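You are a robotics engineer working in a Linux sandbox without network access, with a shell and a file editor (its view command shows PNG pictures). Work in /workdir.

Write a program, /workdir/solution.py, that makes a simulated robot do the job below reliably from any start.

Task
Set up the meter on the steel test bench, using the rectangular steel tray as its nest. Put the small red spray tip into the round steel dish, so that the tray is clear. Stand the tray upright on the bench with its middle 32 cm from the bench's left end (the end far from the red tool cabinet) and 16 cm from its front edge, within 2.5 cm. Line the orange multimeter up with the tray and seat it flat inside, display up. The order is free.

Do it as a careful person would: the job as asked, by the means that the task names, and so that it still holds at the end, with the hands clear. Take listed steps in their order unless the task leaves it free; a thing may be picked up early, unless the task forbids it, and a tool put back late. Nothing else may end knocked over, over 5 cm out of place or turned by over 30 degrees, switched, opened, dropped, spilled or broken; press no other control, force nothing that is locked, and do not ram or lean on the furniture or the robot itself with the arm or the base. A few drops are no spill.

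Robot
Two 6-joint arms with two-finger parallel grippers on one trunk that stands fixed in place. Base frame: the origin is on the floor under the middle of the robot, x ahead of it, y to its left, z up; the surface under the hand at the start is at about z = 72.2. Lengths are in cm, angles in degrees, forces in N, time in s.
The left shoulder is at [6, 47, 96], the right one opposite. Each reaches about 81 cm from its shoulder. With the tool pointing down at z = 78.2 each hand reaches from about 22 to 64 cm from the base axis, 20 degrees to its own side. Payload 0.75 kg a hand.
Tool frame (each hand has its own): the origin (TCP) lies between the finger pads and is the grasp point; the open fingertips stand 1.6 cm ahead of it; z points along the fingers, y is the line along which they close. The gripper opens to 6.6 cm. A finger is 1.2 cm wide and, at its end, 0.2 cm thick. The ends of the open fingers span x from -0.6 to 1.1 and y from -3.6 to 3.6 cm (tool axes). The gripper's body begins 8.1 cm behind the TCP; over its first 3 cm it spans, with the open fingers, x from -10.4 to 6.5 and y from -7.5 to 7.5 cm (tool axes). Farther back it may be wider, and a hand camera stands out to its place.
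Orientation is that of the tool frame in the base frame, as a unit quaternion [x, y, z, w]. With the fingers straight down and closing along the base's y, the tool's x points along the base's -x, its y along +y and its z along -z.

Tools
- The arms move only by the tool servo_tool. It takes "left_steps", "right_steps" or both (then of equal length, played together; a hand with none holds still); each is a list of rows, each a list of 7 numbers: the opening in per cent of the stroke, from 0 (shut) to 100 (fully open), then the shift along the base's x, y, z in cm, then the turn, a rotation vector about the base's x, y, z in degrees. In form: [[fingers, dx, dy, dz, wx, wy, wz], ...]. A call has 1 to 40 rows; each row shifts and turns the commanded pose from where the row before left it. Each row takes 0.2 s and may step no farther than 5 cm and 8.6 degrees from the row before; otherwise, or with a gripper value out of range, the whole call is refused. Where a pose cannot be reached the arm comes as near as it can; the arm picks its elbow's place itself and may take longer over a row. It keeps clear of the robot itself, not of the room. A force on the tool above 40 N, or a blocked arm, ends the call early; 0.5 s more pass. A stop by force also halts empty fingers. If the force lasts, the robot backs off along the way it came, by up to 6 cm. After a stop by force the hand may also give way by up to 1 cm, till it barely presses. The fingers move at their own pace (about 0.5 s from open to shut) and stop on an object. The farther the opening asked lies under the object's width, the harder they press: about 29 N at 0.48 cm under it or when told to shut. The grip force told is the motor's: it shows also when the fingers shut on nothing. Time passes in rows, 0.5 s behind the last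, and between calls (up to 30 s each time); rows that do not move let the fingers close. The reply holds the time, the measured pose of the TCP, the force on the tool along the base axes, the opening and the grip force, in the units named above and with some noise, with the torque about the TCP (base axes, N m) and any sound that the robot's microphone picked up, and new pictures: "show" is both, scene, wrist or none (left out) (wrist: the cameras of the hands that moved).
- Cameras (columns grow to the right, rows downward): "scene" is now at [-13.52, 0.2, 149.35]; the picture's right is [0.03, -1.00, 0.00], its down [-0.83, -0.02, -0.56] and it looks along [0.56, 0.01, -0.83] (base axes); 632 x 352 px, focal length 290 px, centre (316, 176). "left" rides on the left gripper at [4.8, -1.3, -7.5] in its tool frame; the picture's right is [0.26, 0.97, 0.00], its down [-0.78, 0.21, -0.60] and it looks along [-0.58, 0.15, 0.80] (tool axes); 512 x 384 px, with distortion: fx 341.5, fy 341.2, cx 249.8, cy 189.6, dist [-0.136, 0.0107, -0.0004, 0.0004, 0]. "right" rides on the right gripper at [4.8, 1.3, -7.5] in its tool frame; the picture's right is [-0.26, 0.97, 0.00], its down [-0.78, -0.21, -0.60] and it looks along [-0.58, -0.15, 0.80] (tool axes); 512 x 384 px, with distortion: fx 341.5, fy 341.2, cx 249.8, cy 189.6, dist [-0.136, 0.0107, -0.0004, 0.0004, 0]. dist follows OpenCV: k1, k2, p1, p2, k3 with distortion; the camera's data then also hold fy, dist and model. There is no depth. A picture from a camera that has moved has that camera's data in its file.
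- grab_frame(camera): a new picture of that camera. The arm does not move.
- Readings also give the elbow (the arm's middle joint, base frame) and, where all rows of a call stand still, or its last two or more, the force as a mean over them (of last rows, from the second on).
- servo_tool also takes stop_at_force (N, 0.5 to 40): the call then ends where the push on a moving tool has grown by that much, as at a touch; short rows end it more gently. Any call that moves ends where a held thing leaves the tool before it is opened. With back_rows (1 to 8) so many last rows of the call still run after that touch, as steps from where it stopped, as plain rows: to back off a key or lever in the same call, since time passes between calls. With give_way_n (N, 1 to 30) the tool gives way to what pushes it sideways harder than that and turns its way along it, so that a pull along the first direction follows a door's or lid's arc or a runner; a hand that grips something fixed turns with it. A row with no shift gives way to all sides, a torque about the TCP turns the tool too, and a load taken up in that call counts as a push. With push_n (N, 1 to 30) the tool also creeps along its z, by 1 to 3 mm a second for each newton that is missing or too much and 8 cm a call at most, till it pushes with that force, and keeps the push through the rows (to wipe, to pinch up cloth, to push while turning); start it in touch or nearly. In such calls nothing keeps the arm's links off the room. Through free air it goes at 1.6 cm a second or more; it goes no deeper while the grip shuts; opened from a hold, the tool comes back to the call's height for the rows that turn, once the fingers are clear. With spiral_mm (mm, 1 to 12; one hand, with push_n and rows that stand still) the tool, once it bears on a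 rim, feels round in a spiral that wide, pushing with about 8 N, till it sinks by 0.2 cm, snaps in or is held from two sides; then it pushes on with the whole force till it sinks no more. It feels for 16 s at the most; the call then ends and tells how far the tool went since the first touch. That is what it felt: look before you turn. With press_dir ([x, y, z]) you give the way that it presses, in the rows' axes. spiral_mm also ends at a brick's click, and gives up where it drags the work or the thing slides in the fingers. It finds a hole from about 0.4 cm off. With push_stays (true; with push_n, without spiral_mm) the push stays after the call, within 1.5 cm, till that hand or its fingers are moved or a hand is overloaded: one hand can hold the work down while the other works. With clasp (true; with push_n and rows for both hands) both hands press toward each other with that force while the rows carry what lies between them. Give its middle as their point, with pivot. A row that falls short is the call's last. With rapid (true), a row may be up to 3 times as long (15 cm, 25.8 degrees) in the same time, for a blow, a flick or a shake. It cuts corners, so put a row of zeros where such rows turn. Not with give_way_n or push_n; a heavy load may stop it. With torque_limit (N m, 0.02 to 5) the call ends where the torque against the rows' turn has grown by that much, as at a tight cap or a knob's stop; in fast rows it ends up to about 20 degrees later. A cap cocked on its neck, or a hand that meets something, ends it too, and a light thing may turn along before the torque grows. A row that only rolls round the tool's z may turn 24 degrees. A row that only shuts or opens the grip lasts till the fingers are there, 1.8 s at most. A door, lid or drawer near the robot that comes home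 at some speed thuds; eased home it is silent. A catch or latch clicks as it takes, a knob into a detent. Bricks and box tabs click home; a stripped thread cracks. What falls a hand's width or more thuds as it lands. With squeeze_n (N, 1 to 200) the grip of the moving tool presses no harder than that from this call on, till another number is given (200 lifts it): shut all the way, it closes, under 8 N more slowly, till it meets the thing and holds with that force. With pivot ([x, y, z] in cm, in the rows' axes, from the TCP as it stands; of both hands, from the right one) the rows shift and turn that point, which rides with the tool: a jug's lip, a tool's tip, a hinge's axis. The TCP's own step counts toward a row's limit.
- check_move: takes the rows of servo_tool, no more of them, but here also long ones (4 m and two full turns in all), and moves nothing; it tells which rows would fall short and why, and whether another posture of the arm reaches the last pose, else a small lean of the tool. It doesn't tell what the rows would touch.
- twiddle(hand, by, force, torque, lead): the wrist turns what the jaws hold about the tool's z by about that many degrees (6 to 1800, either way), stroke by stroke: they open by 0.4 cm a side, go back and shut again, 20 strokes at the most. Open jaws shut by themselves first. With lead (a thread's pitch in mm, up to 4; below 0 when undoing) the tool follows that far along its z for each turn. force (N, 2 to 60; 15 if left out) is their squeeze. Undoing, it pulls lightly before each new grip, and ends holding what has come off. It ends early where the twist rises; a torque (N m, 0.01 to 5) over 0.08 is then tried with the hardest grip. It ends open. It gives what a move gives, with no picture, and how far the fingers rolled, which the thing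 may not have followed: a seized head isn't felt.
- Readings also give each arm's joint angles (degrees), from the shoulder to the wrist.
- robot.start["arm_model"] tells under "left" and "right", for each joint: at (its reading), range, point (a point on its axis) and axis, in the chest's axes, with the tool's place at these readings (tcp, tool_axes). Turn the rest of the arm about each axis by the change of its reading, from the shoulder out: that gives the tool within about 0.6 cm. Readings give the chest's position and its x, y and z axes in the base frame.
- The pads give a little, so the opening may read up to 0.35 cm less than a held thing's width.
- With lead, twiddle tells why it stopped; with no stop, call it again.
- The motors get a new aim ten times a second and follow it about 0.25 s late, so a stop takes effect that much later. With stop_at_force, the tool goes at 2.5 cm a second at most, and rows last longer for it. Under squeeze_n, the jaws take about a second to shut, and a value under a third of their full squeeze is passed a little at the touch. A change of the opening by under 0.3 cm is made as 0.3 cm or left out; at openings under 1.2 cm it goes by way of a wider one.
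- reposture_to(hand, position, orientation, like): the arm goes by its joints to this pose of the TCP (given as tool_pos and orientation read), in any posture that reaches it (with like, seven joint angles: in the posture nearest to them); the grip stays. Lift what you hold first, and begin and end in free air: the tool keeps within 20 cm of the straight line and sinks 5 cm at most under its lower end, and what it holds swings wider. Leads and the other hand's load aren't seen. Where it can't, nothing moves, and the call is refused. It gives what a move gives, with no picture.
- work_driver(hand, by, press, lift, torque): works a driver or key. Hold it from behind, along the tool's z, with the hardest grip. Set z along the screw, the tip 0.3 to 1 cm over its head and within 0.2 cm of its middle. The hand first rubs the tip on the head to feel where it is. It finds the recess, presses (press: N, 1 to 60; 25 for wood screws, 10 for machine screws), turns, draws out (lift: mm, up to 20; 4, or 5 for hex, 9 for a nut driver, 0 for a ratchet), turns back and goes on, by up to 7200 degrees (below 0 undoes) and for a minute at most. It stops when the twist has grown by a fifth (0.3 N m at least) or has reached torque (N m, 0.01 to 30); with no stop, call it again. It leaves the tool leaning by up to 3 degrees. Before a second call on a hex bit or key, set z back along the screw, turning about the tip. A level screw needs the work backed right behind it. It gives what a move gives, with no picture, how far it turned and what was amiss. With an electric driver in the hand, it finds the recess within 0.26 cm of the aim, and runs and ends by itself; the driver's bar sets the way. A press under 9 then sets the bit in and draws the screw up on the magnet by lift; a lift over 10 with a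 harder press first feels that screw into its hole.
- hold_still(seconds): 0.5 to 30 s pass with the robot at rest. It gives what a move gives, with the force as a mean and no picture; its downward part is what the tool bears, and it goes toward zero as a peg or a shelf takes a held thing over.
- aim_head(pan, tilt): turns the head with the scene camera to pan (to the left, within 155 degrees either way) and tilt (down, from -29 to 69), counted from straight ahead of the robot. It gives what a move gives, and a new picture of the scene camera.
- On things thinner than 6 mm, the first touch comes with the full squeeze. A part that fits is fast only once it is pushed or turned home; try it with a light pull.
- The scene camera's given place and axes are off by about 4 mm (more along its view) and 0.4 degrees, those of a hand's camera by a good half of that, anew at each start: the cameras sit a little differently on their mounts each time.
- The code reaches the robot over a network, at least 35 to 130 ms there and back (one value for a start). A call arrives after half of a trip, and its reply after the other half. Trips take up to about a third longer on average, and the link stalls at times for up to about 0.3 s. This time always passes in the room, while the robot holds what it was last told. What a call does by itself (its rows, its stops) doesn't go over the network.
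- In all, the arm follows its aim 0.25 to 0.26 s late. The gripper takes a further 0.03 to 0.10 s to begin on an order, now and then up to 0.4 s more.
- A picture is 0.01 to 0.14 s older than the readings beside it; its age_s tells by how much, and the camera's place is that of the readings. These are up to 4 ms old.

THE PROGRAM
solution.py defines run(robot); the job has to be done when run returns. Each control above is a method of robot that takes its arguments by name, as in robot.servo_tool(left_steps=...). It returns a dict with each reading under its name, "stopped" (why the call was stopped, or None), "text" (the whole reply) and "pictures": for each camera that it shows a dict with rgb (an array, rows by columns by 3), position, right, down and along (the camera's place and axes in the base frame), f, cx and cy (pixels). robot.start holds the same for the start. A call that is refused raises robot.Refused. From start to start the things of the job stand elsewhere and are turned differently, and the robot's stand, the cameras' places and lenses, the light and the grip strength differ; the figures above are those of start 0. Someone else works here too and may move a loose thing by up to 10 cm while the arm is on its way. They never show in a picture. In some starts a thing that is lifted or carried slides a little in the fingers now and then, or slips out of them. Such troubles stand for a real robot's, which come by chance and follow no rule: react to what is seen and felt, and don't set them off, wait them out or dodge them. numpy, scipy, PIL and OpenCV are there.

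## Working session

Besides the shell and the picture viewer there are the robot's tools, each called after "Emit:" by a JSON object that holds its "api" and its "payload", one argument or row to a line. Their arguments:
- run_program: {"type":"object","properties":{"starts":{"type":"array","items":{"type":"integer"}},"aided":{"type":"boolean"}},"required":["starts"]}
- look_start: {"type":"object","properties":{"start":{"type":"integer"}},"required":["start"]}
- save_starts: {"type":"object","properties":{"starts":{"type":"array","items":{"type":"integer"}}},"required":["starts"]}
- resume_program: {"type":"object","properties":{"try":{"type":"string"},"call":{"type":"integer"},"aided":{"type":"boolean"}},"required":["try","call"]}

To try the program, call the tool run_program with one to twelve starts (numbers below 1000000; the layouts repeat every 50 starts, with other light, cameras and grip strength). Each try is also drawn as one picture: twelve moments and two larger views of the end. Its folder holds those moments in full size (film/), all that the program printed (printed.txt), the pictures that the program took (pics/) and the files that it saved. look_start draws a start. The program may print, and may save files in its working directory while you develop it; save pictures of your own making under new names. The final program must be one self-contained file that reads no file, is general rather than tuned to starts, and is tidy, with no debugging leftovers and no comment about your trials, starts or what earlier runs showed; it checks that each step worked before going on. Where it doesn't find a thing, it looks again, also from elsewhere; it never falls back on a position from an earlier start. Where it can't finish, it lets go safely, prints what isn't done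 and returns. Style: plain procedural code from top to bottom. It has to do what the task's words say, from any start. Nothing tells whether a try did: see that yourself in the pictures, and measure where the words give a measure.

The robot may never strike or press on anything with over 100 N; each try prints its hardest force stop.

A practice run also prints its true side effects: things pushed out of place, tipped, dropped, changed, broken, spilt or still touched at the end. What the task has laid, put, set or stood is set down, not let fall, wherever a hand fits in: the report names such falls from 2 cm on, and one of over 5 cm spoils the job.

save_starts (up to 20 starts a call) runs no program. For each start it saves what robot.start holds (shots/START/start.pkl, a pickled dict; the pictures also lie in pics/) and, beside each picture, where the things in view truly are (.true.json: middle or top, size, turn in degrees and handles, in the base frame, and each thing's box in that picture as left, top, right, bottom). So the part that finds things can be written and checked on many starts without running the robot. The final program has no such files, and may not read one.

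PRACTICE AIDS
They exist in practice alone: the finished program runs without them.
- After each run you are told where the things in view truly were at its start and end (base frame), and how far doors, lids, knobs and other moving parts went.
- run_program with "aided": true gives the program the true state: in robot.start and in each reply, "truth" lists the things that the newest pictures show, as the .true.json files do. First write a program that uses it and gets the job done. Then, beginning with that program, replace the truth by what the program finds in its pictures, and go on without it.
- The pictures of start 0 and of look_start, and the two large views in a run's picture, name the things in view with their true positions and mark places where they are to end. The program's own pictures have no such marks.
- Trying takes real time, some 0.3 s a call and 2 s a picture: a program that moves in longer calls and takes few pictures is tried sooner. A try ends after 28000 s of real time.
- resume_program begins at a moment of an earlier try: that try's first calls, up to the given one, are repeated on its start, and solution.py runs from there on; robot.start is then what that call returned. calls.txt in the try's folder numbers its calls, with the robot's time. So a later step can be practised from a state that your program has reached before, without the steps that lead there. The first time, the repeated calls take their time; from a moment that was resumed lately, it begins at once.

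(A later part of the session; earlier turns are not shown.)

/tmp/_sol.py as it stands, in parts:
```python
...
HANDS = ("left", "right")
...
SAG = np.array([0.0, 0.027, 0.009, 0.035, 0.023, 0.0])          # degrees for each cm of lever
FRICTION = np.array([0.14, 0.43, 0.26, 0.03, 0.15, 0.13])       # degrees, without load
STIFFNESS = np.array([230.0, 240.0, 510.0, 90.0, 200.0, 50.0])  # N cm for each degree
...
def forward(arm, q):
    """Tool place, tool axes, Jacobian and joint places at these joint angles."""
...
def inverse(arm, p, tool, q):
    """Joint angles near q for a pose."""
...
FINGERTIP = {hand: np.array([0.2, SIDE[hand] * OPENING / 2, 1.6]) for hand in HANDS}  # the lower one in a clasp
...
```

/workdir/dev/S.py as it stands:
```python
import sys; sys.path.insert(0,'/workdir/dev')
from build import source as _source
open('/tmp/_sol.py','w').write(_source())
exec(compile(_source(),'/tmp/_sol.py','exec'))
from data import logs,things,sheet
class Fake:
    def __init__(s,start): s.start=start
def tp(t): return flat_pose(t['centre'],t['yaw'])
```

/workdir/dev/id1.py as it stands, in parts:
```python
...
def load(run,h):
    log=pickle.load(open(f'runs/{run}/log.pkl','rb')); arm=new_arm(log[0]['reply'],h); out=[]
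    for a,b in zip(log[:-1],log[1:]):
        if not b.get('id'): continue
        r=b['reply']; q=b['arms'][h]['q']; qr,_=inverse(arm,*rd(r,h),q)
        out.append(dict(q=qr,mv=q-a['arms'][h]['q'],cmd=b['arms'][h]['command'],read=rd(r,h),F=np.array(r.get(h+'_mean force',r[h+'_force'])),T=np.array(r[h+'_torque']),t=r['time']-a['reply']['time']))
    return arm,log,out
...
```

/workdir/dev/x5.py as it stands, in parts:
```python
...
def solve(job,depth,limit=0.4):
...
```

Emit:
{"api": "run_program", "payload": {
  "starts": [0,2,26,1,3,4,5,6,12,17],
  "aided": true
}}

```text
start 0: the program ran to its end; ended at 332 s after 135 calls; force stops 6, the hardest at 40 N; side effects: none; picture: runs/023_start0/film.png
truly, at the start (base frame, cm): red spray tip middle [38.6, 22.0, 74.0], turned -90.0 degrees; parts dish top [53.3, 2.8, 73.6], turned -103.0 degrees; steel drip tray middle [38.6, 22.0, 73.9], turned -90.0 degrees; the steel test bench top [37.0, 15.0, 72.2], turned -90.0 degrees; orange multimeter middle [27.4, -6.4, 75.0], turned 5.0 degrees; drip tray top [38.6, 22.0, 72.6], turned -90.0 degrees; steel parts dish middle [53.3, 2.8, 74.3], turned -103.0 degrees; black spray gun middle [51.9, -23.7, 73.8], turned -80.0 degrees; brass hose nipple middle [22.0, -36.2, 73.9], turned -50.0 degrees; black filter housing middle [68.6, -18.3, 76.6], turned -90.0 degrees; brass hose union middle [42.6, -39.4, 73.7], turned -110.0 degrees
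truly, at the end (base frame, cm): red spray tip middle [52.4, 4.6, 75.0], turned -77.0 degrees; parts dish top [53.3, 2.8, 73.6], turned -103.0 degrees; steel drip tray middle [31.9, 10.1, 73.9], turned -90.0 degrees; the steel test bench top [37.0, 15.0, 72.2], turned -90.0 degrees; orange multimeter middle [36.9, -10.2, 75.0], turned 96.0 degrees; drip tray top [31.9, 10.1, 72.6], turned -90.0 degrees; motor shaft middle [27.8, -59.4, 83.5], turned to 0.0 degrees (shut 0.0, open 360.0); brass hose nipple middle [22.0, -36.2, 73.9], turned -50.0 degrees; brass hose union middle [42.6, -39.4, 73.7], turned -110.0 degrees
truly, parts that move: motor shaft turns from 0 (shut) to 360 (open) degrees: 0 at the start, 0 to 0 on the way, 0 at the end; speed dial of the drive turns from 0 (shut) to 240 (open) degrees: 0 at the start, 0 to 0 on the way, 0 at the end
['== done T', '== done T', '== done T', '== done T', '== done T', '== done T', 'Stopped: ', '== done F', 'Stopped: ', '== done F', 'Stopped: ', '== done F', 'Stopped: ', '== done F', 'Stopped: ', '== done F', 'Stopped: ', '== done F'] Not done: the meter is not seated in the tray

start 2: the program ran to its end; ended at 286 s after 108 calls; force stops 0; side effects: none; picture: runs/023_start2/film.png
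truly, at the start (base frame, cm): red spray tip middle [39.8, 22.0, 74.0], turned -90.0 degrees; parts dish top [59.8, 7.0, 73.6], turned -90.0 degrees; steel drip tray middle [39.8, 22.0, 73.9], turned -90.0 degrees; the steel test bench top [37.0, 15.0, 72.2], turned -90.0 degrees; orange multimeter middle [28.1, -8.9, 75.0], turned 38.0 degrees; drip tray top [39.8, 22.0, 72.6], turned -90.0 degrees; drive isolator middle [68.6, -11.1, 120.9], turned to 0.0 degrees (shut 0.0, open 90.0); steel parts dish middle [59.8, 7.0, 74.3], turned -90.0 degrees; black spray gun middle [53.1, -23.7, 73.8], turned -80.0 degrees; brass hose nipple middle [22.0, -36.2, 73.9], turned -50.0 degrees
truly, at the end (base frame, cm): red spray tip middle [59.8, 6.5, 75.0], turned -28.0 degrees; parts dish top [59.8, 7.0, 73.6], turned -90.0 degrees; steel drip tray middle [32.4, 10.3, 73.9], turned -90.0 degrees; the steel test bench top [37.0, 15.0, 72.2], turned -90.0 degrees; orange multimeter middle [32.5, 10.2, 75.4], turned 91.0 degrees; motor shaft middle [27.8, -59.4, 83.5], turned to 0.0 degrees (shut 0.0, open 360.0); brass hose union middle [43.8, -39.4, 73.7], turned -110.0 degrees; speed dial of the drive middle [67.5, -59.6, 113.9], turned to 0.0 degrees (shut 0.0, open 240.0)
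truly, parts that move: drive isolator turns from 0 (shut) to 90 (open) degrees: 0 at the start, 0 to 0 on the way, 0 at the end; motor shaft turns from 0 (shut) to 360 (open) degrees: 0 at the start, 0 to 0 on the way, 0 at the end; speed dial of the drive turns from 0 (shut) to 240 (open) degrees: 0 at the start, 0 to 0 on the way, 0 at the end; run key of the drive slides from 0 (shut) to 4 (open) mm: -0 at the start, -0 to -0 on the way, -0 at the end
['== done T', '== done T', '== done T', '== done T', '== done T', '== done F', '== done F', '== done F', '== done F', '== done F', '== done F', '== done F'] Not done: the tray is not in its place

start 26: the program ran to its end; ended at 305 s after 113 calls; force stops 7, the hardest at 40 N; side effects: none; picture: runs/023_start26/film.png
truly, at the start (base frame, cm): red spray tip middle [37.0, 13.3, 74.0], turned -90.0 degrees; parts dish top [57.0, -8.5, 73.6], turned -156.0 degrees; steel drip tray middle [37.0, 13.3, 73.9], turned -90.0 degrees; the steel test bench top [42.0, 10.0, 72.2], turned -90.0 degrees; orange multimeter middle [33.2, -18.1, 75.0], turned 3.0 degrees; drip tray top [37.0, 13.3, 72.6], turned -90.0 degrees; steel parts dish middle [57.0, -8.5, 74.3], turned -156.0 degrees; brass hose nipple middle [27.0, -41.2, 73.9], turned -50.0 degrees; black spray gun middle [50.3, -32.4, 73.8], turned -80.0 degrees
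truly, at the end (base frame, cm): red spray tip middle [57.1, -8.5, 75.0], turned -129.0 degrees; parts dish top [57.0, -8.5, 73.6], turned -156.0 degrees; steel drip tray middle [36.7, 5.8, 73.9], turned -91.0 degrees; the steel test bench top [42.0, 10.0, 72.2], turned -90.0 degrees; orange multimeter middle [33.8, -14.2, 75.0], turned -102.0 degrees; drip tray top [36.7, 5.8, 72.6], turned -91.0 degrees; brass hose nipple middle [27.0, -41.2, 73.9], turned -50.0 degrees; motor shaft middle [32.8, -64.4, 83.5], turned to 0.0 degrees (shut 0.0, open 360.0); brass hose union middle [41.0, -48.1, 73.7], turned -110.0 degrees; black spray gun middle [50.3, -32.4, 73.8], turned -80.0 degrees
truly, parts that move: motor shaft turns from 0 (shut) to 360 (open) degrees: 0 at the start, 0 to 0 on the way, 0 at the end
['== done T', '== done T', '== done T', '== done T', 'Stopped: ', '== done F', 'Stopped: ', '== done F', 'Stopped: ', '== done F', 'Stopped: ', '== done F', '== done T', 'Stopped: ', '== done F', 'Stopped: ', '== done F', 'Stopped: ', '== done F'] Not done: the meter is not seated in the tray

start 1: the program ran to its end; ended at 291 s after 114 calls; force stops 8, the hardest at 40 N; side effects: none; picture: runs/023_start1/film.png
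truly, at the start (base frame, cm): red spray tip middle [47.0, 20.5, 74.0], turned -90.0 degrees; parts dish top [67.1, 14.0, 73.6], turned -113.0 degrees; steel drip tray middle [47.0, 20.5, 73.9], turned -90.0 degrees; the steel test bench top [52.0, 10.0, 72.2], turned -90.0 degrees; orange multimeter middle [38.0, -13.0, 75.0], turned 77.0 degrees; drip tray top [47.0, 20.5, 72.6], turned -90.0 degrees; steel parts dish middle [67.1, 14.0, 74.3], turned -113.0 degrees; brass hose nipple middle [37.0, -41.2, 73.9], turned -50.0 degrees; black spray gun middle [60.3, -25.2, 73.8], turned -80.0 degrees; brass hose union middle [51.0, -40.9, 73.7], turned -110.0 degrees
truly, at the end (base frame, cm): red spray tip middle [67.6, 14.3, 75.0], turned -40.0 degrees; parts dish top [67.1, 14.0, 73.6], turned -113.0 degrees; steel drip tray middle [47.6, 5.5, 73.9], turned -90.0 degrees; the steel test bench top [52.0, 10.0, 72.2], turned -90.0 degrees; orange multimeter middle [40.2, -15.2, 75.0], turned 85.0 degrees; drip tray top [47.6, 5.5, 72.6], turned -90.0 degrees; brass hose nipple middle [37.0, -41.2, 73.9], turned -50.0 degrees; motor shaft middle [42.8, -64.4, 83.5], turned to 0.0 degrees (shut 0.0, open 360.0); brass hose union middle [51.0, -40.9, 73.7], turned -110.0 degrees
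truly, parts that move: motor shaft turns from 0 (shut) to 360 (open) degrees: 0 at the start, 0 to 0 on the way, 0 at the end
['== done T', '== done T', '== done T', '== done T', 'Stopped: ', '== done F', 'Stopped: ', '== done F', 'Stopped: ', '== done F', 'Stopped: ', '== done F', 'Stopped: ', '== done F', 'Stopped: ', '== done F', 'Stopped: ', '== done F', 'Stopped: ', '== done F'] Not done: the meter is not seated in the tray

start 3: the program ran to its end; ended at 294 s after 115 calls; force stops 9, the hardest at 40 N; side effects: none; picture: runs/023_start3/film.png
truly, at the start (base frame, cm): red spray tip middle [44.5, 22.0, 74.0], turned -90.0 degrees; parts dish top [64.5, 7.0, 73.6], turned -90.0 degrees; steel drip tray middle [44.5, 22.0, 73.9], turned -90.0 degrees; the steel test bench top [42.0, 15.0, 72.2], turned -90.0 degrees; orange multimeter middle [38.1, -18.4, 75.0], turned -27.0 degrees; drip tray top [44.5, 22.0, 72.6], turned -90.0 degrees; brass hose nipple middle [27.0, -36.2, 73.9], turned -50.0 degrees; black spray gun middle [57.8, -23.7, 73.8], turned -80.0 degrees; brass hose union middle [48.5, -39.4, 73.7], turned -110.0 degrees; steel parts dish middle [64.5, 7.0, 74.3], turned -90.0 degrees; drive isolator middle [73.6, -11.1, 120.9], turned to 0.0 degrees (shut 0.0, open 90.0)
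truly, at the end (base frame, cm): red spray tip middle [65.7, 6.5, 75.0], turned -22.0 degrees; parts dish top [64.5, 7.0, 73.6], turned -90.0 degrees; steel drip tray middle [37.5, 9.9, 73.9], turned -89.0 degrees; the steel test bench top [42.0, 15.0, 72.2], turned -90.0 degrees; orange multimeter middle [34.2, -11.7, 75.0], turned -89.0 degrees; drip tray top [37.5, 9.9, 72.6], turned -89.0 degrees; motor shaft middle [32.8, -59.4, 83.5], turned to 0.0 degrees (shut 0.0, open 360.0); brass hose nipple middle [27.0, -36.2, 73.9], turned -50.0 degrees; brass hose union middle [48.5, -39.4, 73.7], turned -110.0 degrees
truly, parts that move: drive isolator turns from 0 (shut) to 90 (open) degrees: 0 at the start, 0 to 0 on the way, 0 at the end; motor shaft turns from 0 (shut) to 360 (open) degrees: 0 at the start, 0 to 0 on the way, 0 at the end
['== done T', '== done T', '== done T', 'Stopped: ', '== done F', 'Stopped: ', '== done F', 'Stopped: ', '== done F', 'Stopped: ', '== done F', 'Stopped: ', '== done F', 'Stopped: ', '== done F', 'Stopped: ', '== done F', 'Stopped: ', '== done F', 'Stopped: ', '== done F'] Not done: the meter is not seated in the tray

start 4: the program ran to its end; ended at 240 s after 62 calls; force stops 11, the hardest at 54 N; side effects: none; picture: runs/023_start4/film.png
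truly, at the start (base frame, cm): red spray tip middle [42.2, 17.0, 74.0], turned -90.0 degrees; parts dish top [57.3, -6.0, 73.6], turned -80.0 degrees; steel drip tray middle [42.2, 17.0, 73.9], turned -90.0 degrees; the steel test bench top [42.0, 10.0, 72.2], turned -90.0 degrees; orange multimeter middle [31.6, -19.6, 75.0], turned 150.0 degrees; drip tray top [42.2, 17.0, 72.6], turned -90.0 degrees; steel parts dish middle [57.3, -6.0, 74.3], turned -80.0 degrees; brass hose nipple middle [27.0, -41.2, 73.9], turned -50.0 degrees; black spray gun middle [55.5, -28.7, 73.8], turned -80.0 degrees; brass hose union middle [46.2, -44.4, 73.7], turned -110.0 degrees
truly, at the end (base frame, cm): red spray tip middle [42.2, 17.0, 74.0], turned -90.0 degrees; parts dish top [57.3, -6.0, 73.6], turned -80.0 degrees; steel drip tray middle [42.2, 17.0, 73.9], turned -90.0 degrees; the steel test bench top [42.0, 10.0, 72.2], turned -90.0 degrees; orange multimeter middle [33.8, -28.5, 75.0], turned 152.0 degrees; drip tray top [42.2, 17.0, 72.6], turned -90.0 degrees; brass hose nipple middle [27.0, -41.2, 73.9], turned -50.0 degrees; motor shaft middle [32.8, -64.4, 83.5], turned to 0.0 degrees (shut 0.0, open 360.0); brass hose union middle [46.2, -44.4, 73.7], turned -110.0 degrees
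truly, parts that move: motor shaft turns from 0 (shut) to 360 (open) degrees: 0 at the start, 0 to 0 on the way, 0 at the end
['== done F', 'Stopped: ', '== done F', 'Stopped: ', '== done F', 'Stopped: ', '== done F', 'Stopped: ', '== done F', 'Stopped: ', '== done F', 'Stopped: ', '== done F', 'Stopped: ', '== done F', 'Stopped: ', '== done F', 'Stopped: ', '== done F', 'Stopped: ', '== done F', 'Stopped: ', '== done F'] Not done: the tip is not in the dish; the tray is not in its place; the meter is not seated in the tray

start 5: the program ran to its end; ended at 334 s after 138 calls; force stops 6, the hardest at 40 N; side effects: none; picture: runs/023_start5/film.png
truly, at the start (base frame, cm): red spray tip middle [34.4, 17.0, 74.0], turned -90.0 degrees; parts dish top [58.9, 5.2, 73.6], turned 108.0 degrees; steel drip tray middle [34.4, 17.0, 73.9], turned -90.0 degrees; the steel test bench top [42.0, 10.0, 72.2], turned -90.0 degrees; orange multimeter middle [31.2, -22.1, 75.0], turned -180.0 degrees; drip tray top [34.4, 17.0, 72.6], turned -90.0 degrees; black spray gun middle [47.7, -28.7, 73.8], turned -80.0 degrees; black filter housing middle [64.4, -23.3, 76.6], turned -90.0 degrees; steel parts dish middle [58.9, 5.2, 74.3], turned 108.0 degrees; brass hose nipple middle [27.0, -41.2, 73.9], turned -50.0 degrees; brass hose union middle [38.4, -44.4, 73.7], turned -110.0 degrees; drive isolator middle [73.6, -16.1, 120.9], turned to 0.0 degrees (shut 0.0, open 90.0)
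truly, at the end (base frame, cm): red spray tip middle [60.3, 5.2, 75.0], turned -29.0 degrees; parts dish top [58.9, 5.2, 73.6], turned 108.0 degrees; steel drip tray middle [37.1, 4.9, 73.9], turned -90.0 degrees; the steel test bench top [42.0, 10.0, 72.2], turned -90.0 degrees; orange multimeter middle [28.3, -16.1, 75.0], turned 93.0 degrees; drip tray top [37.1, 4.9, 72.6], turned -90.0 degrees; brass hose nipple middle [27.0, -41.2, 73.9], turned -50.0 degrees; motor shaft middle [32.8, -64.4, 83.5], turned to 0.0 degrees (shut 0.0, open 360.0); brass hose union middle [38.4, -44.4, 73.7], turned -110.0 degrees; black spray gun middle [47.4, -28.4, 73.8], turned -83.0 degrees
truly, parts that move: drive isolator turns from 0 (shut) to 90 (open) degrees: 0 at the start, 0 to 0 on the way, 0 at the end; motor shaft turns from 0 (shut) to 360 (open) degrees: 0 at the start, 0 to 0 on the way, 0 at the end
['== done T', '== done T', '== done T', '== done T', '== done T', '== done T', 'Stopped: ', '== done F', 'Stopped: ', '== done F', 'Stopped: ', '== done F', 'Stopped: ', '== done F', 'Stopped: ', '== done F', 'Stopped: ', '== done F'] Not done: the meter is not seated in the tray

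start 6: the program ran to its end; ended at 315 s after 122 calls; force stops 8, the hardest at 40 N; side effects: none; picture: runs/023_start6/film.png
truly, at the start (base frame, cm): red spray tip middle [40.6, 17.0, 74.0], turned -90.0 degrees; parts dish top [60.6, 2.0, 73.6], turned -90.0 degrees; steel drip tray middle [40.6, 17.0, 73.9], turned -90.0 degrees; the steel test bench top [37.0, 10.0, 72.2], turned -90.0 degrees; orange multimeter middle [31.6, -20.8, 75.0], turned -36.0 degrees; drip tray top [40.6, 17.0, 72.6], turned -90.0 degrees; drive isolator middle [68.6, -16.1, 120.9], turned to 0.0 degrees (shut 0.0, open 90.0); steel parts dish middle [60.6, 2.0, 74.3], turned -90.0 degrees
truly, at the end (base frame, cm): red spray tip middle [61.3, 2.1, 75.0], turned -25.0 degrees; parts dish top [60.6, 2.0, 73.6], turned -90.0 degrees; steel drip tray middle [32.3, 5.4, 73.9], turned -90.0 degrees; the steel test bench top [37.0, 10.0, 72.2], turned -90.0 degrees; orange multimeter middle [35.3, -18.3, 75.0], turned -90.0 degrees; drip tray top [32.3, 5.4, 72.6], turned -90.0 degrees; brass hose nipple middle [22.0, -41.2, 73.9], turned -50.0 degrees; motor shaft middle [27.8, -64.4, 83.5], turned to 0.0 degrees (shut 0.0, open 360.0); brass hose union middle [44.6, -44.4, 73.7], turned -110.0 degrees; black spray gun middle [53.9, -28.7, 73.8], turned -80.0 degrees
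truly, parts that move: drive isolator turns from 0 (shut) to 90 (open) degrees: 0 at the start, 0 to 0 on the way, 0 at the end; motor shaft turns from 0 (shut) to 360 (open) degrees: 0 at the start, 0 to 0 on the way, 0 at the end
['== done T', '== done T', '== done T', '== done T', 'Stopped: ', '== done F', 'Stopped: ', '== done F', 'Stopped: ', '== done F', 'Stopped: ', '== done F', 'Stopped: ', '== done F', 'Stopped: ', '== done F', 'Stopped: ', '== done F', 'Stopped: ', '== done F'] Not done: the meter is not seated in the tray

start 12: the program ran to its end; ended at 320 s after 128 calls; force stops 5, the hardest at 40 N; side effects: none; picture: runs/023_start12/film.png
truly, at the start (base frame, cm): red spray tip middle [37.0, 13.0, 74.0], turned -90.0 degrees; parts dish top [58.1, 1.1, 73.6], turned 2.0 degrees; steel drip tray middle [37.0, 13.0, 73.9], turned -90.0 degrees; the steel test bench top [42.0, 10.0, 72.2], turned -90.0 degrees; orange multimeter middle [31.3, -26.7, 75.0], turned -158.0 degrees; drip tray top [37.0, 13.0, 72.6], turned -90.0 degrees; steel parts dish middle [58.1, 1.1, 74.3], turned 2.0 degrees; brass hose nipple middle [27.0, -41.2, 73.9], turned -50.0 degrees; black spray gun middle [50.3, -32.6, 73.8], turned -80.0 degrees
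truly, at the end (base frame, cm): red spray tip middle [58.7, 0.9, 75.0], turned -74.0 degrees; parts dish top [58.1, 1.1, 73.6], turned 2.0 degrees; steel drip tray middle [37.5, 5.2, 73.9], turned -90.0 degrees; the steel test bench top [42.0, 10.0, 72.2], turned -90.0 degrees; orange multimeter middle [34.8, -17.1, 75.0], turned -88.0 degrees; drip tray top [37.5, 5.2, 72.6], turned -90.0 degrees; brass hose nipple middle [27.0, -41.2, 73.9], turned -50.0 degrees; motor shaft middle [32.8, -64.4, 83.5], turned to 0.0 degrees (shut 0.0, open 360.0); brass hose union middle [41.0, -48.3, 73.7], turned -110.0 degrees; black spray gun middle [50.3, -32.6, 73.8], turned -80.0 degrees
truly, parts that move: motor shaft turns from 0 (shut) to 360 (open) degrees: 0 at the start, 0 to 0 on the way, 0 at the end
['== done F', '== done T', '== done T', '== done T', '== done T', '== done F', '== done T', 'Stopped: ', '== done F', 'Stopped: ', '== done F', 'Stopped: ', '== done F', 'Stopped: ', '== done F', 'Stopped: ', '== done F'] Not done: the meter is not seated in the tray

start 17: the program ran to its end; ended at 335 s after 122 calls; force stops 4, the hardest at 40 N; side effects: none; picture: runs/023_start17/film.png
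truly, at the start (base frame, cm): red spray tip middle [32.0, 21.5, 74.0], turned -90.0 degrees; parts dish top [52.0, 11.5, 73.6], turned 2.0 degrees; steel drip tray middle [32.0, 21.5, 73.9], turned -90.0 degrees; the steel test bench top [37.0, 10.0, 72.2], turned -90.0 degrees; orange multimeter middle [28.2, -13.2, 75.0], turned -176.0 degrees; drip tray top [32.0, 21.5, 72.6], turned -90.0 degrees; steel parts dish middle [52.0, 11.5, 74.3], turned 2.0 degrees
truly, at the end (base frame, cm): red spray tip middle [52.6, 11.7, 75.0], turned -71.0 degrees; parts dish top [52.0, 11.5, 73.6], turned 2.0 degrees; steel drip tray middle [32.4, 5.3, 73.9], turned -91.0 degrees; the steel test bench top [37.0, 10.0, 72.2], turned -90.0 degrees; orange multimeter middle [32.4, -19.3, 75.0], turned -79.0 degrees; drip tray top [32.4, 5.3, 72.6], turned -91.0 degrees; brass hose nipple middle [22.0, -41.2, 73.9], turned -50.0 degrees; motor shaft middle [27.8, -64.4, 83.5], turned to 0.0 degrees (shut 0.0, open 360.0); brass hose union middle [36.0, -39.9, 73.7], turned -110.0 degrees; black spray gun middle [40.5, -25.3, 73.8], turned -66.0 degrees
truly, parts that move: motor shaft turns from 0 (shut) to 360 (open) degrees: 0 at the start, 0 to 0 on the way, 0 at the end; drive isolator turns from 0 (shut) to 90 (open) degrees: 0 at the start, 0 to 0 on the way, 0 at the end
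['== done T', '== done T', '== done T', '== done T', '== done T', '== done T', '== done T', 'Stopped: ', '== done F', 'Stopped: ', '== done F', 'Stopped: ', '== done F', 'Stopped: ', '== done F', '== done F'] Not done: the meter is not seated in the tray
```

```bash
cd /workdir; for s in 0 26 1 3 5 6 12 17 4; do echo "=== $s"; grep -B2 -A1 -m1 "Stopped" runs/023_start$s/dev.txt | cut -c1-170; done
```

```text
=== 0
   #65 l [-0.27 -0.2   0.6 ] [73. 39. -9.] F31 r [ 0.04 -0.28 -0.03] [ 90.  45. -52.] F21
   carry [ 0.08  0.25 -0.28 -1.53  0.    0.  ] width 9.85 tip(52.4 4.6 75.0 -77 0) tray(31.9 10.1 73.9 -90 0) meter(37.5 -10.9 75.3 89 4)
Stopped: stopped in row 4 (left hand): the force on the tool passed its limit at 40 N (the readings are from after the stop); the commanded pose is now the measured one
   carry [-0.08  0.31 -1.42  2.58  0.    0.  ] width 9.97 tip(52.4 4.6 75.0 -77 0) tray(31.9 10.1 73.9 -90 0) meter(37.5 -10.7 75.0 91 0)
=== 26
   observe right meter [-0.09 -0.03  0.05 -0.14 -0.1  -0.13] view 0.77 found 0.84 chi 0.3 [0.1  0.1  0.19 0.52 0.64 0.68]
   #46 l [-0.09 -0.08 -0.16] [74. 33. -7.] F22 r [ 0.03 -0.07 -0.04] [ 87.  49. -52.] F14
Stopped: stopped in row 4 (left hand): the force on the tool passed its limit at 40 N (the readings are from after the stop); the commanded pose is now the measured one
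   #48 l [ 0.08 -0.03  0.64] [73. 34. -7.] F26 r [ 0.18 -0.05  0.32] [ 87.  49. -51.] F16
=== 1
   observe right meter [-0.05 -0.05  0.06  0.   -0.12  0.01] view 0.56 found 0.90 chi 0.3 [0.03 0.07 0.13 0.47 0.52 0.62]
   #46 l [-0.17 -0.25 -0.  ] [ 74.  32. -10.] F21 r [-0.02  0.02 -0.04] [ 94.  44. -60.] F13
Stopped: stopped in row 4 (left hand): the force on the tool passed its limit at 40 N (the readings are from after the stop); the commanded pose is now the measured one
   #48 l [ 0.18 -0.13  0.66] [ 74.  32. -10.] F25 r [ 0.26 -0.02  0.23] [ 94.  44. -59.] F18
=== 3
   observe right meter [-0.06 -0.02  0.06 -0.13 -0.18 -0.27] view 0.74 found 0.88 chi 0.3 [0.09 0.1  0.18 0.47 0.6  0.67]
   #38 l [-0.04 -0.05  0.05] [ 96.  27. -35.] F16 r [-0.12 -0.01 -0.01] [100.  46. -64.] F11
Stopped: stopped in row 3 (left hand): the force on the tool passed its limit at 40 N (the readings are from after the stop); the commanded pose is now the measured one
   #40 l [0.11 0.01 0.39] [ 95.  27. -34.] F20 r [0.24 0.01 0.16] [100.  45. -64.] F13
=== 5
   #65 l [-0.2  -0.06 -0.11] [ 78.  29. -13.] F13 r [ 0.06 -0.04 -0.14] [101.  48. -64.] F23
   carry [ 0.06  0.06  0.12 -1.51  0.    0.  ] width 9.82 tip(60.3 5.2 75.0 -29 0) tray(37.1 4.9 73.9 -90 0) meter(31.1 -15.4 75.7 88 3)
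Stopped: stopped in row 4 (left hand): the force on the tool passed its limit at 40 N (the readings are from after the stop); the commanded pose is now the measured one
   carry [-0.47  0.58 -1.    5.78  0.    0.  ] width 9.96 tip(60.3 5.2 75.0 -29 0) tray(37.1 4.9 73.9 -90 0) meter(30.5 -15.0 75.4 93 5)
=== 6
   observe right meter [-0.09 -0.04  0.06 -0.16 -0.1  -0.47] view 0.76 found 0.99 chi 0.8 [0.09 0.09 0.16 0.42 0.53 0.57]
   #46 l [-0.01 -0.03  0.12] [72. 30. -8.] F17 r [-0.02 -0.05 -0.01] [ 91.  49. -64.] F11
Stopped: stopped in row 3 (left hand): the force on the tool passed its limit at 40 N (the readings are from after the stop); the commanded pose is now the measured one
   #48 l [ 0.18 -0.04  0.51] [72. 31. -7.] F21 r [0.09 0.07 0.23] [ 90.  49. -63.] F15
=== 12
   #70 l [-0.15 -0.   -0.16] [71. 28. -0.] F17 r [-0.24 -0.01 -0.16] [ 90.  47. -62.] F17
   carry [ 0.18  0.01  0.16  0.57  0.   -0.  ] width 9.80 tip(58.7 0.9 75.0 -74 0) tray(37.5 5.2 73.9 -90 0) meter(35.1 -16.8 75.7 -91 3)
Stopped: stopped in row 4 (left hand): the force on the tool passed its limit at 40 N (the readings are from after the stop); the commanded pose is now the measured one
   carry [-0.28  0.41 -1.23  1.79  0.   -0.  ] width 9.95 tip(58.7 0.9 75.0 -74 0) tray(37.5 5.2 73.9 -90 0) meter(34.6 -16.4 75.0 -90 0)
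=== 17
   observe right meter [-0.09 -0.04  0.04 -0.15 -0.   -0.46] view 0.76 found 0.97 chi 0.7 [0.09 0.08 0.17 0.43 0.61 0.55]
   #70 l [ 0.07  0.09 -0.08] [74. 29. -3.] F18 r [-0.01 -0.25 -0.18] [ 86.  49. -60.] F12
Stopped: stopped in row 3 (left hand): the force on the tool passed its limit at 40 N (the readings are from after the stop); the commanded pose is now the measured one
   #72 l [ 0.15 -0.1   0.61] [74. 29. -2.] F23 r [0.07 0.01 0.38] [ 85.  50. -60.] F16
=== 4
   #7 r [-0.03 -0.02  0.04] [-0. 62.  5.] F7
   observe right meter [ 0.17 -0.15 -0.03  0.2   0.13  0.43] view 1.00 found 1.00 chi 0.5 [0.25 0.17 0.35 0.41 0.62 1.13]
Stopped: stopped in row 25 (right hand): the force on the tool passed its limit at 40 N (the readings are from after the stop); the commanded pose is now the measured one
== done False
```

```bash
cd /workdir; cat > dev/y8.py <<'EOF'
from x1 import *
for a in sys.argv[1:]:
    run,i,j=a.split(':'); log=pickle.load(open('runs/%s/log.pkl'%run,'rb')); print(run)
    for k in range(int(i),int(j)+1):
        r=log[k]['reply']; J=log[k]['job']
        print(k,*['%s F%s T%s q%s tip%s'%(h[0],np.round(r[h+'_force']).astype(int),np.round(r[h+'_torque'],1),np.degrees(J[h]['q']).round().astype(int),(J[h]['p']+J[h]['R']@FINGERTIP[h]).round(1)) for h in HANDS],'STOP' if r.get('stopped') else '')
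EOF
python3 dev/y8.py 023_start26:44:48 023_start3:36:39 023_start0:62:66 020_start13:30:34
```

```text
023_start26
44 l F[ 2 -4  5] T[ 0.   0.2 -0.3] q[47 45 77 71 35 -5] tip[39.5 -5.7 81.6] r F[3 1 5] T[0.2 0.2 0.3] q[ 16  24 118  78  52 -42] tip[ 40.  -21.2  81.3] 
45 l F[-13  15   7] T[ 0.   0.  -0.1] q[49 52 72 74 34 -8] tip[39.4 -7.1 77.1] r F[-11  -5   6] T[0.2 0.1 0.3] q[ 18  32 118  85  50 -50] tip[ 39.6 -19.8  76.8] 
46 l F[-13  17   8] T[-0.1  0.2 -0.3] q[49 55 70 74 33 -7] tip[39.4 -7.7 75.7] r F[-10  -6   8] T[0.3 0.2 0.3] q[ 20  34 117  87  49 -52] tip[ 39.5 -18.9  75.5] 
47 l F[ 8 -7 -1] T[ 0.2  0.1 -0.2] q[50 56 67 72 34 -5] tip[39.5 -8.5 75.9] r F[-3 -2  0] T[0.1 0.1 0. ] q[ 20  34 116  88  49 -51] tip[ 39.7 -18.5  75.6] STOP
48 l F[ 14 -19 -12] T[ 0.1 -0.2  0.3] q[49 55 69 73 34 -7] tip[39.4 -7.7 75.6] r F[ 11   6 -11] T[-0.3 -0.1 -0.3] q[ 19  34 117  87  49 -51] tip[ 39.6 -19.1  75.6] 
023_start3
36 l F[ 1 -4  5] T[ 0.1 -0.2  0.1] q[ 57  34 101  88  26 -27] tip[30.2 -2.8 81.3] r F[0 0 6] T[0.1 0.1 0.2] q[ 25  19 130  87  47 -52] tip[ 32.9 -18.7  81.3] 
37 l F[-7 12  8] T[ 0.2 -0.3  0.2] q[ 58  42  96  95  27 -34] tip[30.3 -4.4 76.8] r F[-8 -6  7] T[0.2 0.2 0.2] q[ 29  28 128  97  46 -62] tip[ 32.8 -17.1  77. ] 
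38 l F[-7 13  7] T[-0.2  0.2 -0.3] q[ 58  45  94  96  27 -35] tip[30.5 -5.2 75.4] r F[-7 -6  7] T[0.2 0.1 0.2] q[ 30  30 127 100  46 -64] tip[ 32.7 -16.4  75.5] 
39 l F[-1  2  2] T[ 0.4 -0.3  0.2] q[ 58  45  92  94  26 -33] tip[30.8 -5.7 75.7] r F[ 2 -1 -1] T[0.2 0.1 0. ] q[ 31  30 127 101  45 -64] tip[ 32.6 -16.1  75.4] STOP
023_start0
62 l F[-12  14   7] T[ 0.1  0.1 -0.2] q[48 52 75 71 40 -9] tip[38.8 -5.3 75.5] r F[-9 -6  8] T[0.2 0.1 0.2] q[ 28  33 122  93  45 -57] tip[ 36.2 -16.5  75.4] 
63 l F[-16  31  14] T[ 0.5  0.2 -0.1] q[49 53 73 71 40 -8] tip[38.5 -6.1 75.6] r F[-16 -22  12] T[-0.2  0.3 -0.1] q[ 29  33 121  93  44 -55] tip[ 36.5 -15.9  75.5] 
64 l F[ 15   1 -15] T[ 0.5 -0.2  0.5] q[49 53 73 70 40 -7] tip[38.5 -6.  75.6] r F[ -1 -17 -10] T[-0.9 -0.1 -0.1] q[ 28  31 120  91  44 -53] tip[ 37.2 -15.8  76.8] 
65 l F[ 23 -10 -20] T[ 0.6  0.  -0.1] q[49 52 76 73 39 -9] tip[37.6 -5.9 75.6] r F[-12 -17   5] T[-0.8 -0.2 -0.5] q[ 28  33 119  90  45 -52] tip[ 37.6 -15.7  76.2] 
66 l F[ 1 -2  1] T[ 0.   0.1 -0.3] q[50 51 77 72 39 -8] tip[37.2 -5.7 75.5] r F[-2 -2  5] T[0.1 0.2 0.2] q[ 28  31 119  89  45 -51] tip[ 37.8 -15.5  77.4] STOP
020_start13
30 l F[-9 13  6] T[-0.1  0.2 -0.3] q[ 52  45  88  86  33 -21] tip[32.9 -5.7 76.7] r F[-6 -5  7] T[-0.4 -0.1  0. ] q[ 29  24 137 106  45 -64] tip[ 30.2 -18.3  76.8] 
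31 l F[-8 13  8] T[-0.1  0.2 -0.4] q[ 53  47  86  88  33 -22] tip[32.7 -6.5 75.5] r F[-7 -5  8] T[-0.4 -0.1 -0.1] q[ 30  28 136 109  46 -67] tip[ 30.2 -17.5  75.5] 
32 l F[-12  31  13] T[ 0.5  0.4 -0.3] q[ 54  48  85  87  32 -21] tip[32.4 -7.3 75.6] r F[-13 -19  13] T[-0.2  0.1  0.1] q[ 31  28 135 109  45 -66] tip[ 30.6 -17.1  75.4] 
33 l F[ 14  -2 -14] T[ 0.4  0.2 -0.3] q[ 54  47  85  85  32 -19] tip[32.  -7.4 76.1] r F[  3 -12 -16] T[-0.1  0.1  0. ] q[ 30  26 134 107  44 -64] tip[ 30.9 -17.2  76.1] 
34 l F[ 15  -2 -13] T[ 0.4  0.2 -0.4] q[ 54  46  86  87  31 -20] tip[31.8 -7.3 76.6] r F[-10 -16   6] T[-0.9 -0.  -0.3] q[ 30  27 133 106  45 -63] tip[ 31.5 -17.1  76.2] 
```

```bash
cd /workdir; cat > dev/y9.py <<'EOF'
from x1 import *
def pred(arm):
    qc=inverse(arm,*arm['command'],arm['q']); p,tool,jac,pts=forward(arm,arm['q'])
    d=np.degrees(qc-arm['q'])-SAG*jac[2]
    w=np.linalg.solve(jac.T,d*STIFFNESS); return d,-w[:3]
for a in sys.argv[1:]:
    run,i,j=a.split(':'); log=pickle.load(open('runs/%s/log.pkl'%run,'rb')); print(run)
    for k in range(int(i),int(j)+1):
        r=log[k]['reply']; J=log[k]['job']
        for h in HANDS:
            arm=J[h]; p,tool,jac,points=forward(arm,arm['q']); d,F=pred(arm)
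            sag = SAG * jac[2]; load = np.cross(jac[3:].T, p + tool @ arm["touch"] - points) @ arm["push"] / STIFFNESS; fr=FRICTION + 0.45 * np.abs(sag + 0.5 * load)
            print(k,h[0],np.round(r[h+'_force']).astype(int),F.round().astype(int),'d',d,'load',load,'fr',arm['slack']*fr,'bias',arm['bias'][[1,2,4]])
EOF
python3 dev/y9.py 023_start0:62:65 020_start13:31:33
```

```text
023_start0
62 l [-12  14   7] [-9 13 10] d [ 0.17  1.28 -0.34  0.45 -0.25 -0.81] load [0. 0. 0. 0. 0. 0.] fr [ 0.14  1.17 -0.4   0.18 -0.19 -0.13] bias [ 0.06  0.14 -0.22]
62 r [-9 -6  8] [-8 -5  0] d [ 0.11  0.18 -0.34 -0.5  -0.43  0.48] load [0. 0. 0. 0. 0. 0.] fr [ 0.14  0.92 -0.34  0.12 -0.29 -0.13] bias [-0.44  0.12  0.09]
63 l [-16  31  14] [-17  30  10] d [ 1.35  1.38 -0.76  0.11 -0.38 -0.  ] load [ 1.02 -0.27 -0.21  0.62  0.13  0.06] fr [ 0.37  1.24 -0.45 -0.32 -0.22  0.14] bias [ 0.09  0.09 -0.13]
63 r [-16 -22  12] [-17 -15   7] d [ 0.78  0.55 -1.   -0.04  0.16 -0.24] load [ 0.51 -0.32 -0.31  0.55  0.26 -0.08] fr [ 0.26  1.01 -0.41 -0.15 -0.34  0.15] bias [-0.62  0.05 -0.05]
64 l [ 15   1 -15] [ 26 -10 -15] d [ 2.63 -3.04 -0.    1.07 -0.32  0.66] load [ 1.97 -1.12 -0.58  1.5   0.25  0.11] fr [ 0.58 -1.43  0.38 -0.52 -0.24  0.15] bias [ 0.09  0.09 -0.13]
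64 r [ -1 -17 -10] [  5  -6 -10] d [ 1.27 -2.1  -0.53  1.01  1.12 -0.75] load [ 1.11 -0.97 -0.68  1.25  0.64 -0.14] fr [-0.08 -1.16 -0.5  -0.42  0.42  0.16] bias [-0.62  0.05 -0.05]
65 l [ 23 -10 -20] [ 29 -17 -17] d [ 2.14 -3.63  0.07  1.15 -0.25 -0.24] load [ 1.39 -1.28 -0.72  1.44  0.04 -0.03] fr [ 0.45 -1.46  0.56  0.5  -0.2  -0.14] bias [-0.2   0.14 -0.22]
65 r [-12 -17   5] [-7 -6  0] d [ 0.7  -0.14 -0.46  0.06  1.13  0.09] load [ 1.49 -0.81 -0.5   1.06  0.8   0.02] fr [-0.48  1.13 -0.46 -0.37  0.46  0.13] bias [-0.3   0.35 -0.  ]
020_start13
31 l [-8 13  8] [-1  8  6] d [ 0.33  0.87 -0.12  0.07 -0.81 -0.26] load [0. 0. 0. 0. 0. 0.] fr [ 0.14  1.16 -0.4   0.15 -0.22 -0.13] bias [-0.22  0.27 -0.44]
31 r [-7 -5  8] [-4 -2  6] d [-0.02  0.55 -0.16 -0.05  0.01 -0.16] load [0. 0. 0. 0. 0. 0.] fr [ 0.14  0.87 -0.33  0.09  0.3  -0.13] bias [-0.11  0.02  0.02]
32 l [-12  31  13] [-2 17  9] d [ 1.18  0.97 -0.46  0.56 -0.69 -0.46] load [ 0.91 -0.3  -0.25  0.46  0.23  0.07] fr [ 0.34  1.23 -0.46 -0.26 -0.27  0.15] bias [-0.26  0.27 -0.53]
32 r [-13 -19  13] [ -2 -14  12] d [ 0.89  0.69 -0.54  0.98  0.   -0.56] load [ 0.42 -0.32 -0.33  0.39  0.36 -0.04] fr [ 0.23  0.95 -0.41  0.18 -0.38  0.14] bias [-0.23  0.11 -0.16]
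33 l [ 14  -2 -14] [ 28 -19 -12] d [ 1.89 -2.82  0.29  1.44 -0.46 -0.2 ] load [ 1.7  -1.17 -0.68  1.14  0.45  0.11] fr [ 0.52 -1.43  0.55 -0.41 -0.31  0.16] bias [-0.26  0.27 -0.53]
33 r [  3 -12 -16] [ 12  -6 -14] d [ 1.2  -2.17 -0.16  0.9   0.57 -0.38] load [ 0.92 -0.93 -0.69  0.86  0.88 -0.03] fr [ 0.02 -1.09  0.18 -0.29 -0.5   0.14] bias [-0.23  0.11 -0.16]
```

```bash
cd /workdir; cat > dev/y9.py <<'EOF'
from x1 import *
def tau(e,h):
    arm=e['job'][h]; r=e['reply']; jac=forward(arm,arm['q'])[2]
    return -jac.T@np.r_[r[h+'_force'],100*np.array(r[h+'_torque'])]
if __name__=='__main__':
  for a in sys.argv[1:]:
    run,i,j=a.split(':'); log=pickle.load(open('runs/%s/log.pkl'%run,'rb')); print(run)
    for k in range(int(i),int(j)+1):
        J=log[k]['job']; out=[]
        for h in HANDS:
            arm=J[h]; p,tool,jac,points=forward(arm,arm['q'])
            sag = SAG * jac[2]; load = np.cross(jac[3:].T, p + tool @ arm["touch"] - points) @ arm["push"] / STIFFNESS; fr=FRICTION + 0.45 * np.abs(sag + 0.5 * load)
            dq=np.degrees(arm['q']-log[k-1]['job'][h]['q'])
            f=lambda v:' '.join('%4d'%x for x in v[:5])
            out.append('%s dq %s tau %s mod %s F%d'%(h[0],' '.join('%4.1f'%x for x in np.clip(dq[:3],-9,9)),f(tau(log[k],h)),f((load+arm['slack']*fr)*STIFFNESS),norm(log[k]['reply'][h+'_force'])))
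        print(k,*out)
EOF
python3 dev/y9.py 023_start0:61:68 020_start13:30:48
```

```text
023_start0
61 l dq  1.9  6.8 -3.4 tau -222   86 -364   80 -297 mod   32  279 -202   16  -37 F19 r dq  2.1  9.0 -2.8 tau -122   95 -331  118 -182 mod   32  220 -173   11  -56 F14
62 l dq  0.8  2.7 -2.0 tau -211   97 -353   82 -292 mod   32  281 -202   16  -37 F20 r dq  0.8  3.0 -1.2 tau -135  132 -288  103 -185 mod   32  221 -172   11  -57 F13
63 l dq  0.7  0.6 -1.4 tau  128  213 -605  162 -377 mod  318  231 -335   26  -17 F37 r dq  0.8 -0.0 -0.9 tau  164   32 -752  215 -105 mod  177  163 -368   35  -16 F29
64 l dq  0.0 -0.2  0.1 tau  880 -803 -270  146  392 mod  586 -612 -102   88    1 F21 r dq -0.4 -1.6 -0.7 tau  494 -629 -624  210  360 mod  237 -509 -600   75  212 F20
65 l dq  0.6 -1.2  2.9 tau  905 -869  -15   92  519 mod  423 -656  -80  175  -31 F31 r dq -0.4  1.7 -1.7 tau  160 -115 -646  197   24 mod  233   76 -489   61  252 F21
66 l dq  0.1 -0.3  0.3 tau  -22  107  109  -22   -5 mod  428 -653  -79   86   46 F2 r dq  0.2 -1.9  0.2 tau  -12  175   -4    7  -97 mod  231 -462  -25   63   65 F6
67 l dq  0.5 -0.8  1.3 tau  667 -777   76   43  476 mod  338 -658  -89  172  -35 F31 r dq  1.1  0.8 -0.8 tau  138  264 -485  153 -169 mod  433   82 -486   60   69 F26
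68 l dq -0.4 -0.8  1.9 tau  221 -307  285  -41  319 mod  -32 -278  201   15   39 F23 r dq -0.6 -0.3  0.7 tau  108 -227  260  -92  218 mod  -32 -227  177  -12   55 F16
020_start13
30 l dq  1.6  7.5 -3.3 tau -131  136 -301   74 -197 mod   32  275 -202   14  -43 F17 r dq  2.7  9.0 -1.6 tau  -65  121 -204   77  -61 mod   32  206 -169    8   60 F10
31 l dq  0.7  2.3 -1.8 tau -110  197 -238   64 -190 mod   32  277 -202   13  -44 F16 r dq  1.1  3.3 -1.5 tau  -80  146 -203   74  -76 mod   32  208 -167    8   60 F11
32 l dq  0.9  0.6 -1.5 tau  147  200 -653  155 -243 mod  287  223 -361   18   -7 F36 r dq  0.7  0.3 -1.0 tau   75  107 -648  179  -44 mod  149  150 -374   51   -5 F26
33 l dq  0.4 -0.8  0.1 tau  683 -754 -218   73  322 mod  509 -622  -65   65   27 F20 r dq -0.4 -1.4 -0.1 tau  392 -674 -440   65  404 mod  215 -483 -262   51   75 F20
34 l dq  0.2 -1.1  1.5 tau  698 -651 -152   66  316 mod  382 -646 -101  138    2 F19 r dq -0.8  0.5 -1.1 tau  152  -82 -582  145  112 mod  185   66 -508   35  293 F19
35 l dq  0.3 -4.6  1.1 tau  537 -644 -322   88  257 mod  376 -608  -91   68   81 F13 r dq  0.5 -7.2  0.6 tau  472 -515 -176   16  376 mod  345 -421  -63   48   78 F19
36 l dq -3.4 -2.7  6.3 tau  569 -609  -93   60  361 mod  203 -587  -88  146  122 F18 r dq  4.2  1.9 -5.6 tau  253 -105 -720  194   50 mod  380   76 -568  114   70 F25
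37 l dq -3.4 -3.0  5.6 tau  573 -544  -79   58  368 mod  208 -562  -83  149  145 F17 r dq  4.0  2.8 -5.6 tau  269 -136 -774  185   42 mod  386   71 -603   56   65 F26
38 l dq -3.6 -2.4  4.8 tau  607 -511  -60   47  386 mod  213 -538  -75  151  164 F17 r dq  3.2  3.0 -6.1 tau  299 -138 -804  187   22 mod  394   69 -626   59   56 F27
39 l dq -4.0 -1.9  4.4 tau  596 -563  -94   29  385 mod  218 -515  -65   73  180 F18 r dq  2.9  3.1 -6.6 tau  249 -146 -816  186  -22 mod  404   68 -644   61   46 F28
40 l dq -4.5 -2.0  3.8 tau  562 -482  -33   27  401 mod  223 -487  -48   75  192 F17 r dq  2.6  3.7 -7.3 tau  254 -130 -765  168  -54 mod  413   67 -657   62   34 F27
41 l dq -4.5 -1.4  3.1 tau  572 -453  -20   19  407 mod  229 -461  -30   75  204 F17 r dq  2.0  4.1 -8.0 tau  288 -182 -830  181  -92 mod  424   67 -662   65   19 F30
42 l dq -5.2 -0.7  2.1 tau  621 -447   26   21  451 mod  235 -433   -6   76  212 F19 r dq  1.8  4.0 -9.0 tau  281 -102 -752  158 -164 mod  436   71 -660   67   -1 F30
43 l dq -0.0 -0.3  0.3 tau  631 -380   88   35  375 mod  343 -433   -7   76   48 F19 r dq  0.0  0.5 -0.9 tau  136 -130 -763  158 -200 mod  317   70 -659   67   -2 F30
44 l dq  0.3  3.1  0.0 tau  344  -19 -566  235  -23 mod  454   88 -333  147   55 F24 r dq -0.4  2.4  0.0 tau  330   38 -218   59   -4 mod  228   58 -187  137    8 F12
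45 l dq -0.2  3.2 -0.8 tau  230   44 -618  243  -36 mod  317  153 -423  122   39 F26 r dq  0.5  2.5 -0.4 tau  297  216 -581  149  -86 mod  442  146 -580  113    7 F33
46 l dq -1.2 -0.3  0.7 tau  161 -198  293 -111  248 mod  -32 -225  175  -13   56 F16 r dq -0.6 -0.9  1.6 tau   80 -318  236  -39  203 mod  -32 -278  203   12   42 F20
47 l dq -4.0 -9.0  2.4 tau  108 -212  142  -51  212 mod  -32 -218  179  -16   52 F11 r dq -2.1 -9.0  6.4 tau  187 -344  196  -42  236 mod  -32 -271  205  -14   38 F18
48 l dq -9.0 -9.0 -6.1 tau   -9 -139  -55  -21   91 mod  -32 -173 -194   -4   30 F6 r dq -9.0 -9.0  9.0 tau  -19 -157 -149  -23   80 mod  -32 -169 -193   -3   30 F7
```

```bash
cd /workdir; cat > dev/z1.py <<'EOF'
from x1 import *
import glob
from scipy.optimize import least_squares
R=[]
for n,d in enumerate(sorted(glob.glob('runs/02[03]_*'))):
    log=pickle.load(open(d+'/log.pkl','rb'))
    for k,e in enumerate(log[1:70],1):
        for h in HANDS:
            arm=e['job'][h]; r=e['reply']; prev=log[k-1]['job'][h]
            if r.get('stopped') or norm(arm['push'])>0 or norm(prev['push'])>0 or arm['width']<6 or norm(arm['p']-prev['p'])<1.2 or (np.abs(arm['slack'][:5])<1).any(): continue
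            p,tool,jac,pts=forward(arm,arm['q'])
            R.append((n*2+(h=='left'),jac,arm['slack'],np.r_[r[h+'_force'],r[h+'_torque']],SAG*jac[2]))
print(len(R)); pickle.dump(R,open('/tmp/R.pkl','wb'))
J=np.array([r[1] for r in R]); S=np.array([r[2] for r in R]); W=np.array([r[3] for r in R]); G=np.array([r[4] for r in R])
Jm=J.copy(); Jm[:,:3]/=100
def design(M): # M: n,6,6 maps tau to wrench
    return np.concatenate([M*S[:,None,:],(M*(S*np.abs(G))[:,None,:])[:,:,1:5],(M*G[:,None,:])[:,:,1:5]],-1)
def fit(name,M,rows=slice(0,3)):
    X=design(M)[:,rows].reshape(-1,14); y=W[:,rows].ravel(); c=np.linalg.lstsq(X,y,rcond=None)[0]
    print(name,'rms %.2f of %.2f'%(np.std(X@c-y),np.std(y)),c)
T=Jm.transpose(0,2,1)
fit('inv',-np.linalg.inv(T))
fit('pos',np.concatenate([-np.linalg.pinv(T[:,:,:3]),np.zeros((len(T),3,6))],1))
for lam in (0.02,0.05,0.1):
  for L in (0.03,0.1,1):
    s=np.array([1,1,1,L,L,L]); A=T*s
    M=-s[:,None]*np.linalg.solve(A.transpose(0,2,1)@A+lam**2*np.eye(6),A.transpose(0,2,1)); fit('dls %.2f %.2f'%(lam,L),M)
fit('rot',np.concatenate([np.zeros((len(T),3,6)),-np.linalg.pinv(T[:,:,3:])],1),slice(3,6))
EOF
python3 dev/z1.py
```

```text
Traceback (most recent call last):
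  File "/workdir/dev/z1.py", line 10, in <module>
    if r.get('stopped') or norm(arm['push'])>0 or norm(prev['push'])>0 or arm['width']<6 or norm(arm['p']-prev['p'])<1.2 or (np.abs(arm['slack'][:5])<1).any(): continue
                                                       ~~~~^^^^^^^^
KeyError: 'push'
```

```bash
cd /workdir; sed -i 's/enumerate(log\[1:70\],1)/enumerate(log[2:70],2)/' dev/z1.py; python3 dev/z1.py
```

```text
346
inv rms 2.32 of 7.93 [ 0.22  0.82  2.17  0.09  0.43  0.13  1.46 -1.36 -0.39  2.65  0.46  0.42 -0.35 -1.71]
pos rms 3.09 of 7.93 [ -0.21   0.12   2.58  -0.05   1.38 318.22   1.5    1.39  -4.76   2.76   0.43   0.43  -0.44  -0.78]
dls 0.02 0.03 rms 2.50 of 7.93 [ 0.17  1.24  1.83 -0.07  0.   -0.1   1.25  2.05 -6.11  8.39  0.64  0.68 -2.56 -7.02]
dls 0.02 0.10 rms 2.29 of 7.93 [ 0.2   0.99  1.96 -0.06  0.36  0.18  1.32  0.1  -0.51  3.82  0.39  0.12 -1.33 -3.63]
dls 0.02 1.00 rms 2.31 of 7.93 [ 0.22  0.84  2.09  0.13  0.42  0.14  1.46 -0.89 -0.61  2.8   0.45  0.38 -0.48 -1.92]
dls 0.05 0.03 rms 2.94 of 7.93 [-0.07  0.19  2.52 -0.06  1.16  0.37  1.7   1.56 -3.31  2.69  0.46 -0.05  1.66 -1.15]
dls 0.05 0.10 rms 2.32 of 7.93 [  0.18   1.08   1.57  -0.03   0.13   0.12   1.39   2.97  -7.09  12.69   0.55   0.3   -5.82 -11.71]
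dls 0.05 1.00 rms 2.28 of 7.93 [ 0.22  0.96  1.74  0.33  0.38  0.16  1.46  1.26 -1.8   3.62  0.4   0.18 -1.06 -2.85]
dls 0.10 0.03 rms 2.97 of 7.93 [-0.09 -0.29  2.72 -0.06  1.76  2.25  2.09  2.9  -1.96  1.9   0.45 -0.08  2.34 -0.26]
dls 0.10 0.10 rms 2.73 of 7.93 [ 0.08  1.62  1.9  -0.12 -0.22 -0.29  1.53  4.74 -3.89  4.13  0.68  0.61  0.6  -3.04]
dls 0.10 1.00 rms 2.32 of 7.93 [ 0.25  1.32  0.97  0.92  0.26  0.24  1.51  6.59 -5.8   6.71  0.3  -0.21 -2.63 -5.18]
rot rms 0.20 of 0.29 [-0.02 -0.52 -0.58  0.07  0.66  0.17  0.34  1.89  1.41 -0.55  0.06 -0.42  0.31  0.09]
```

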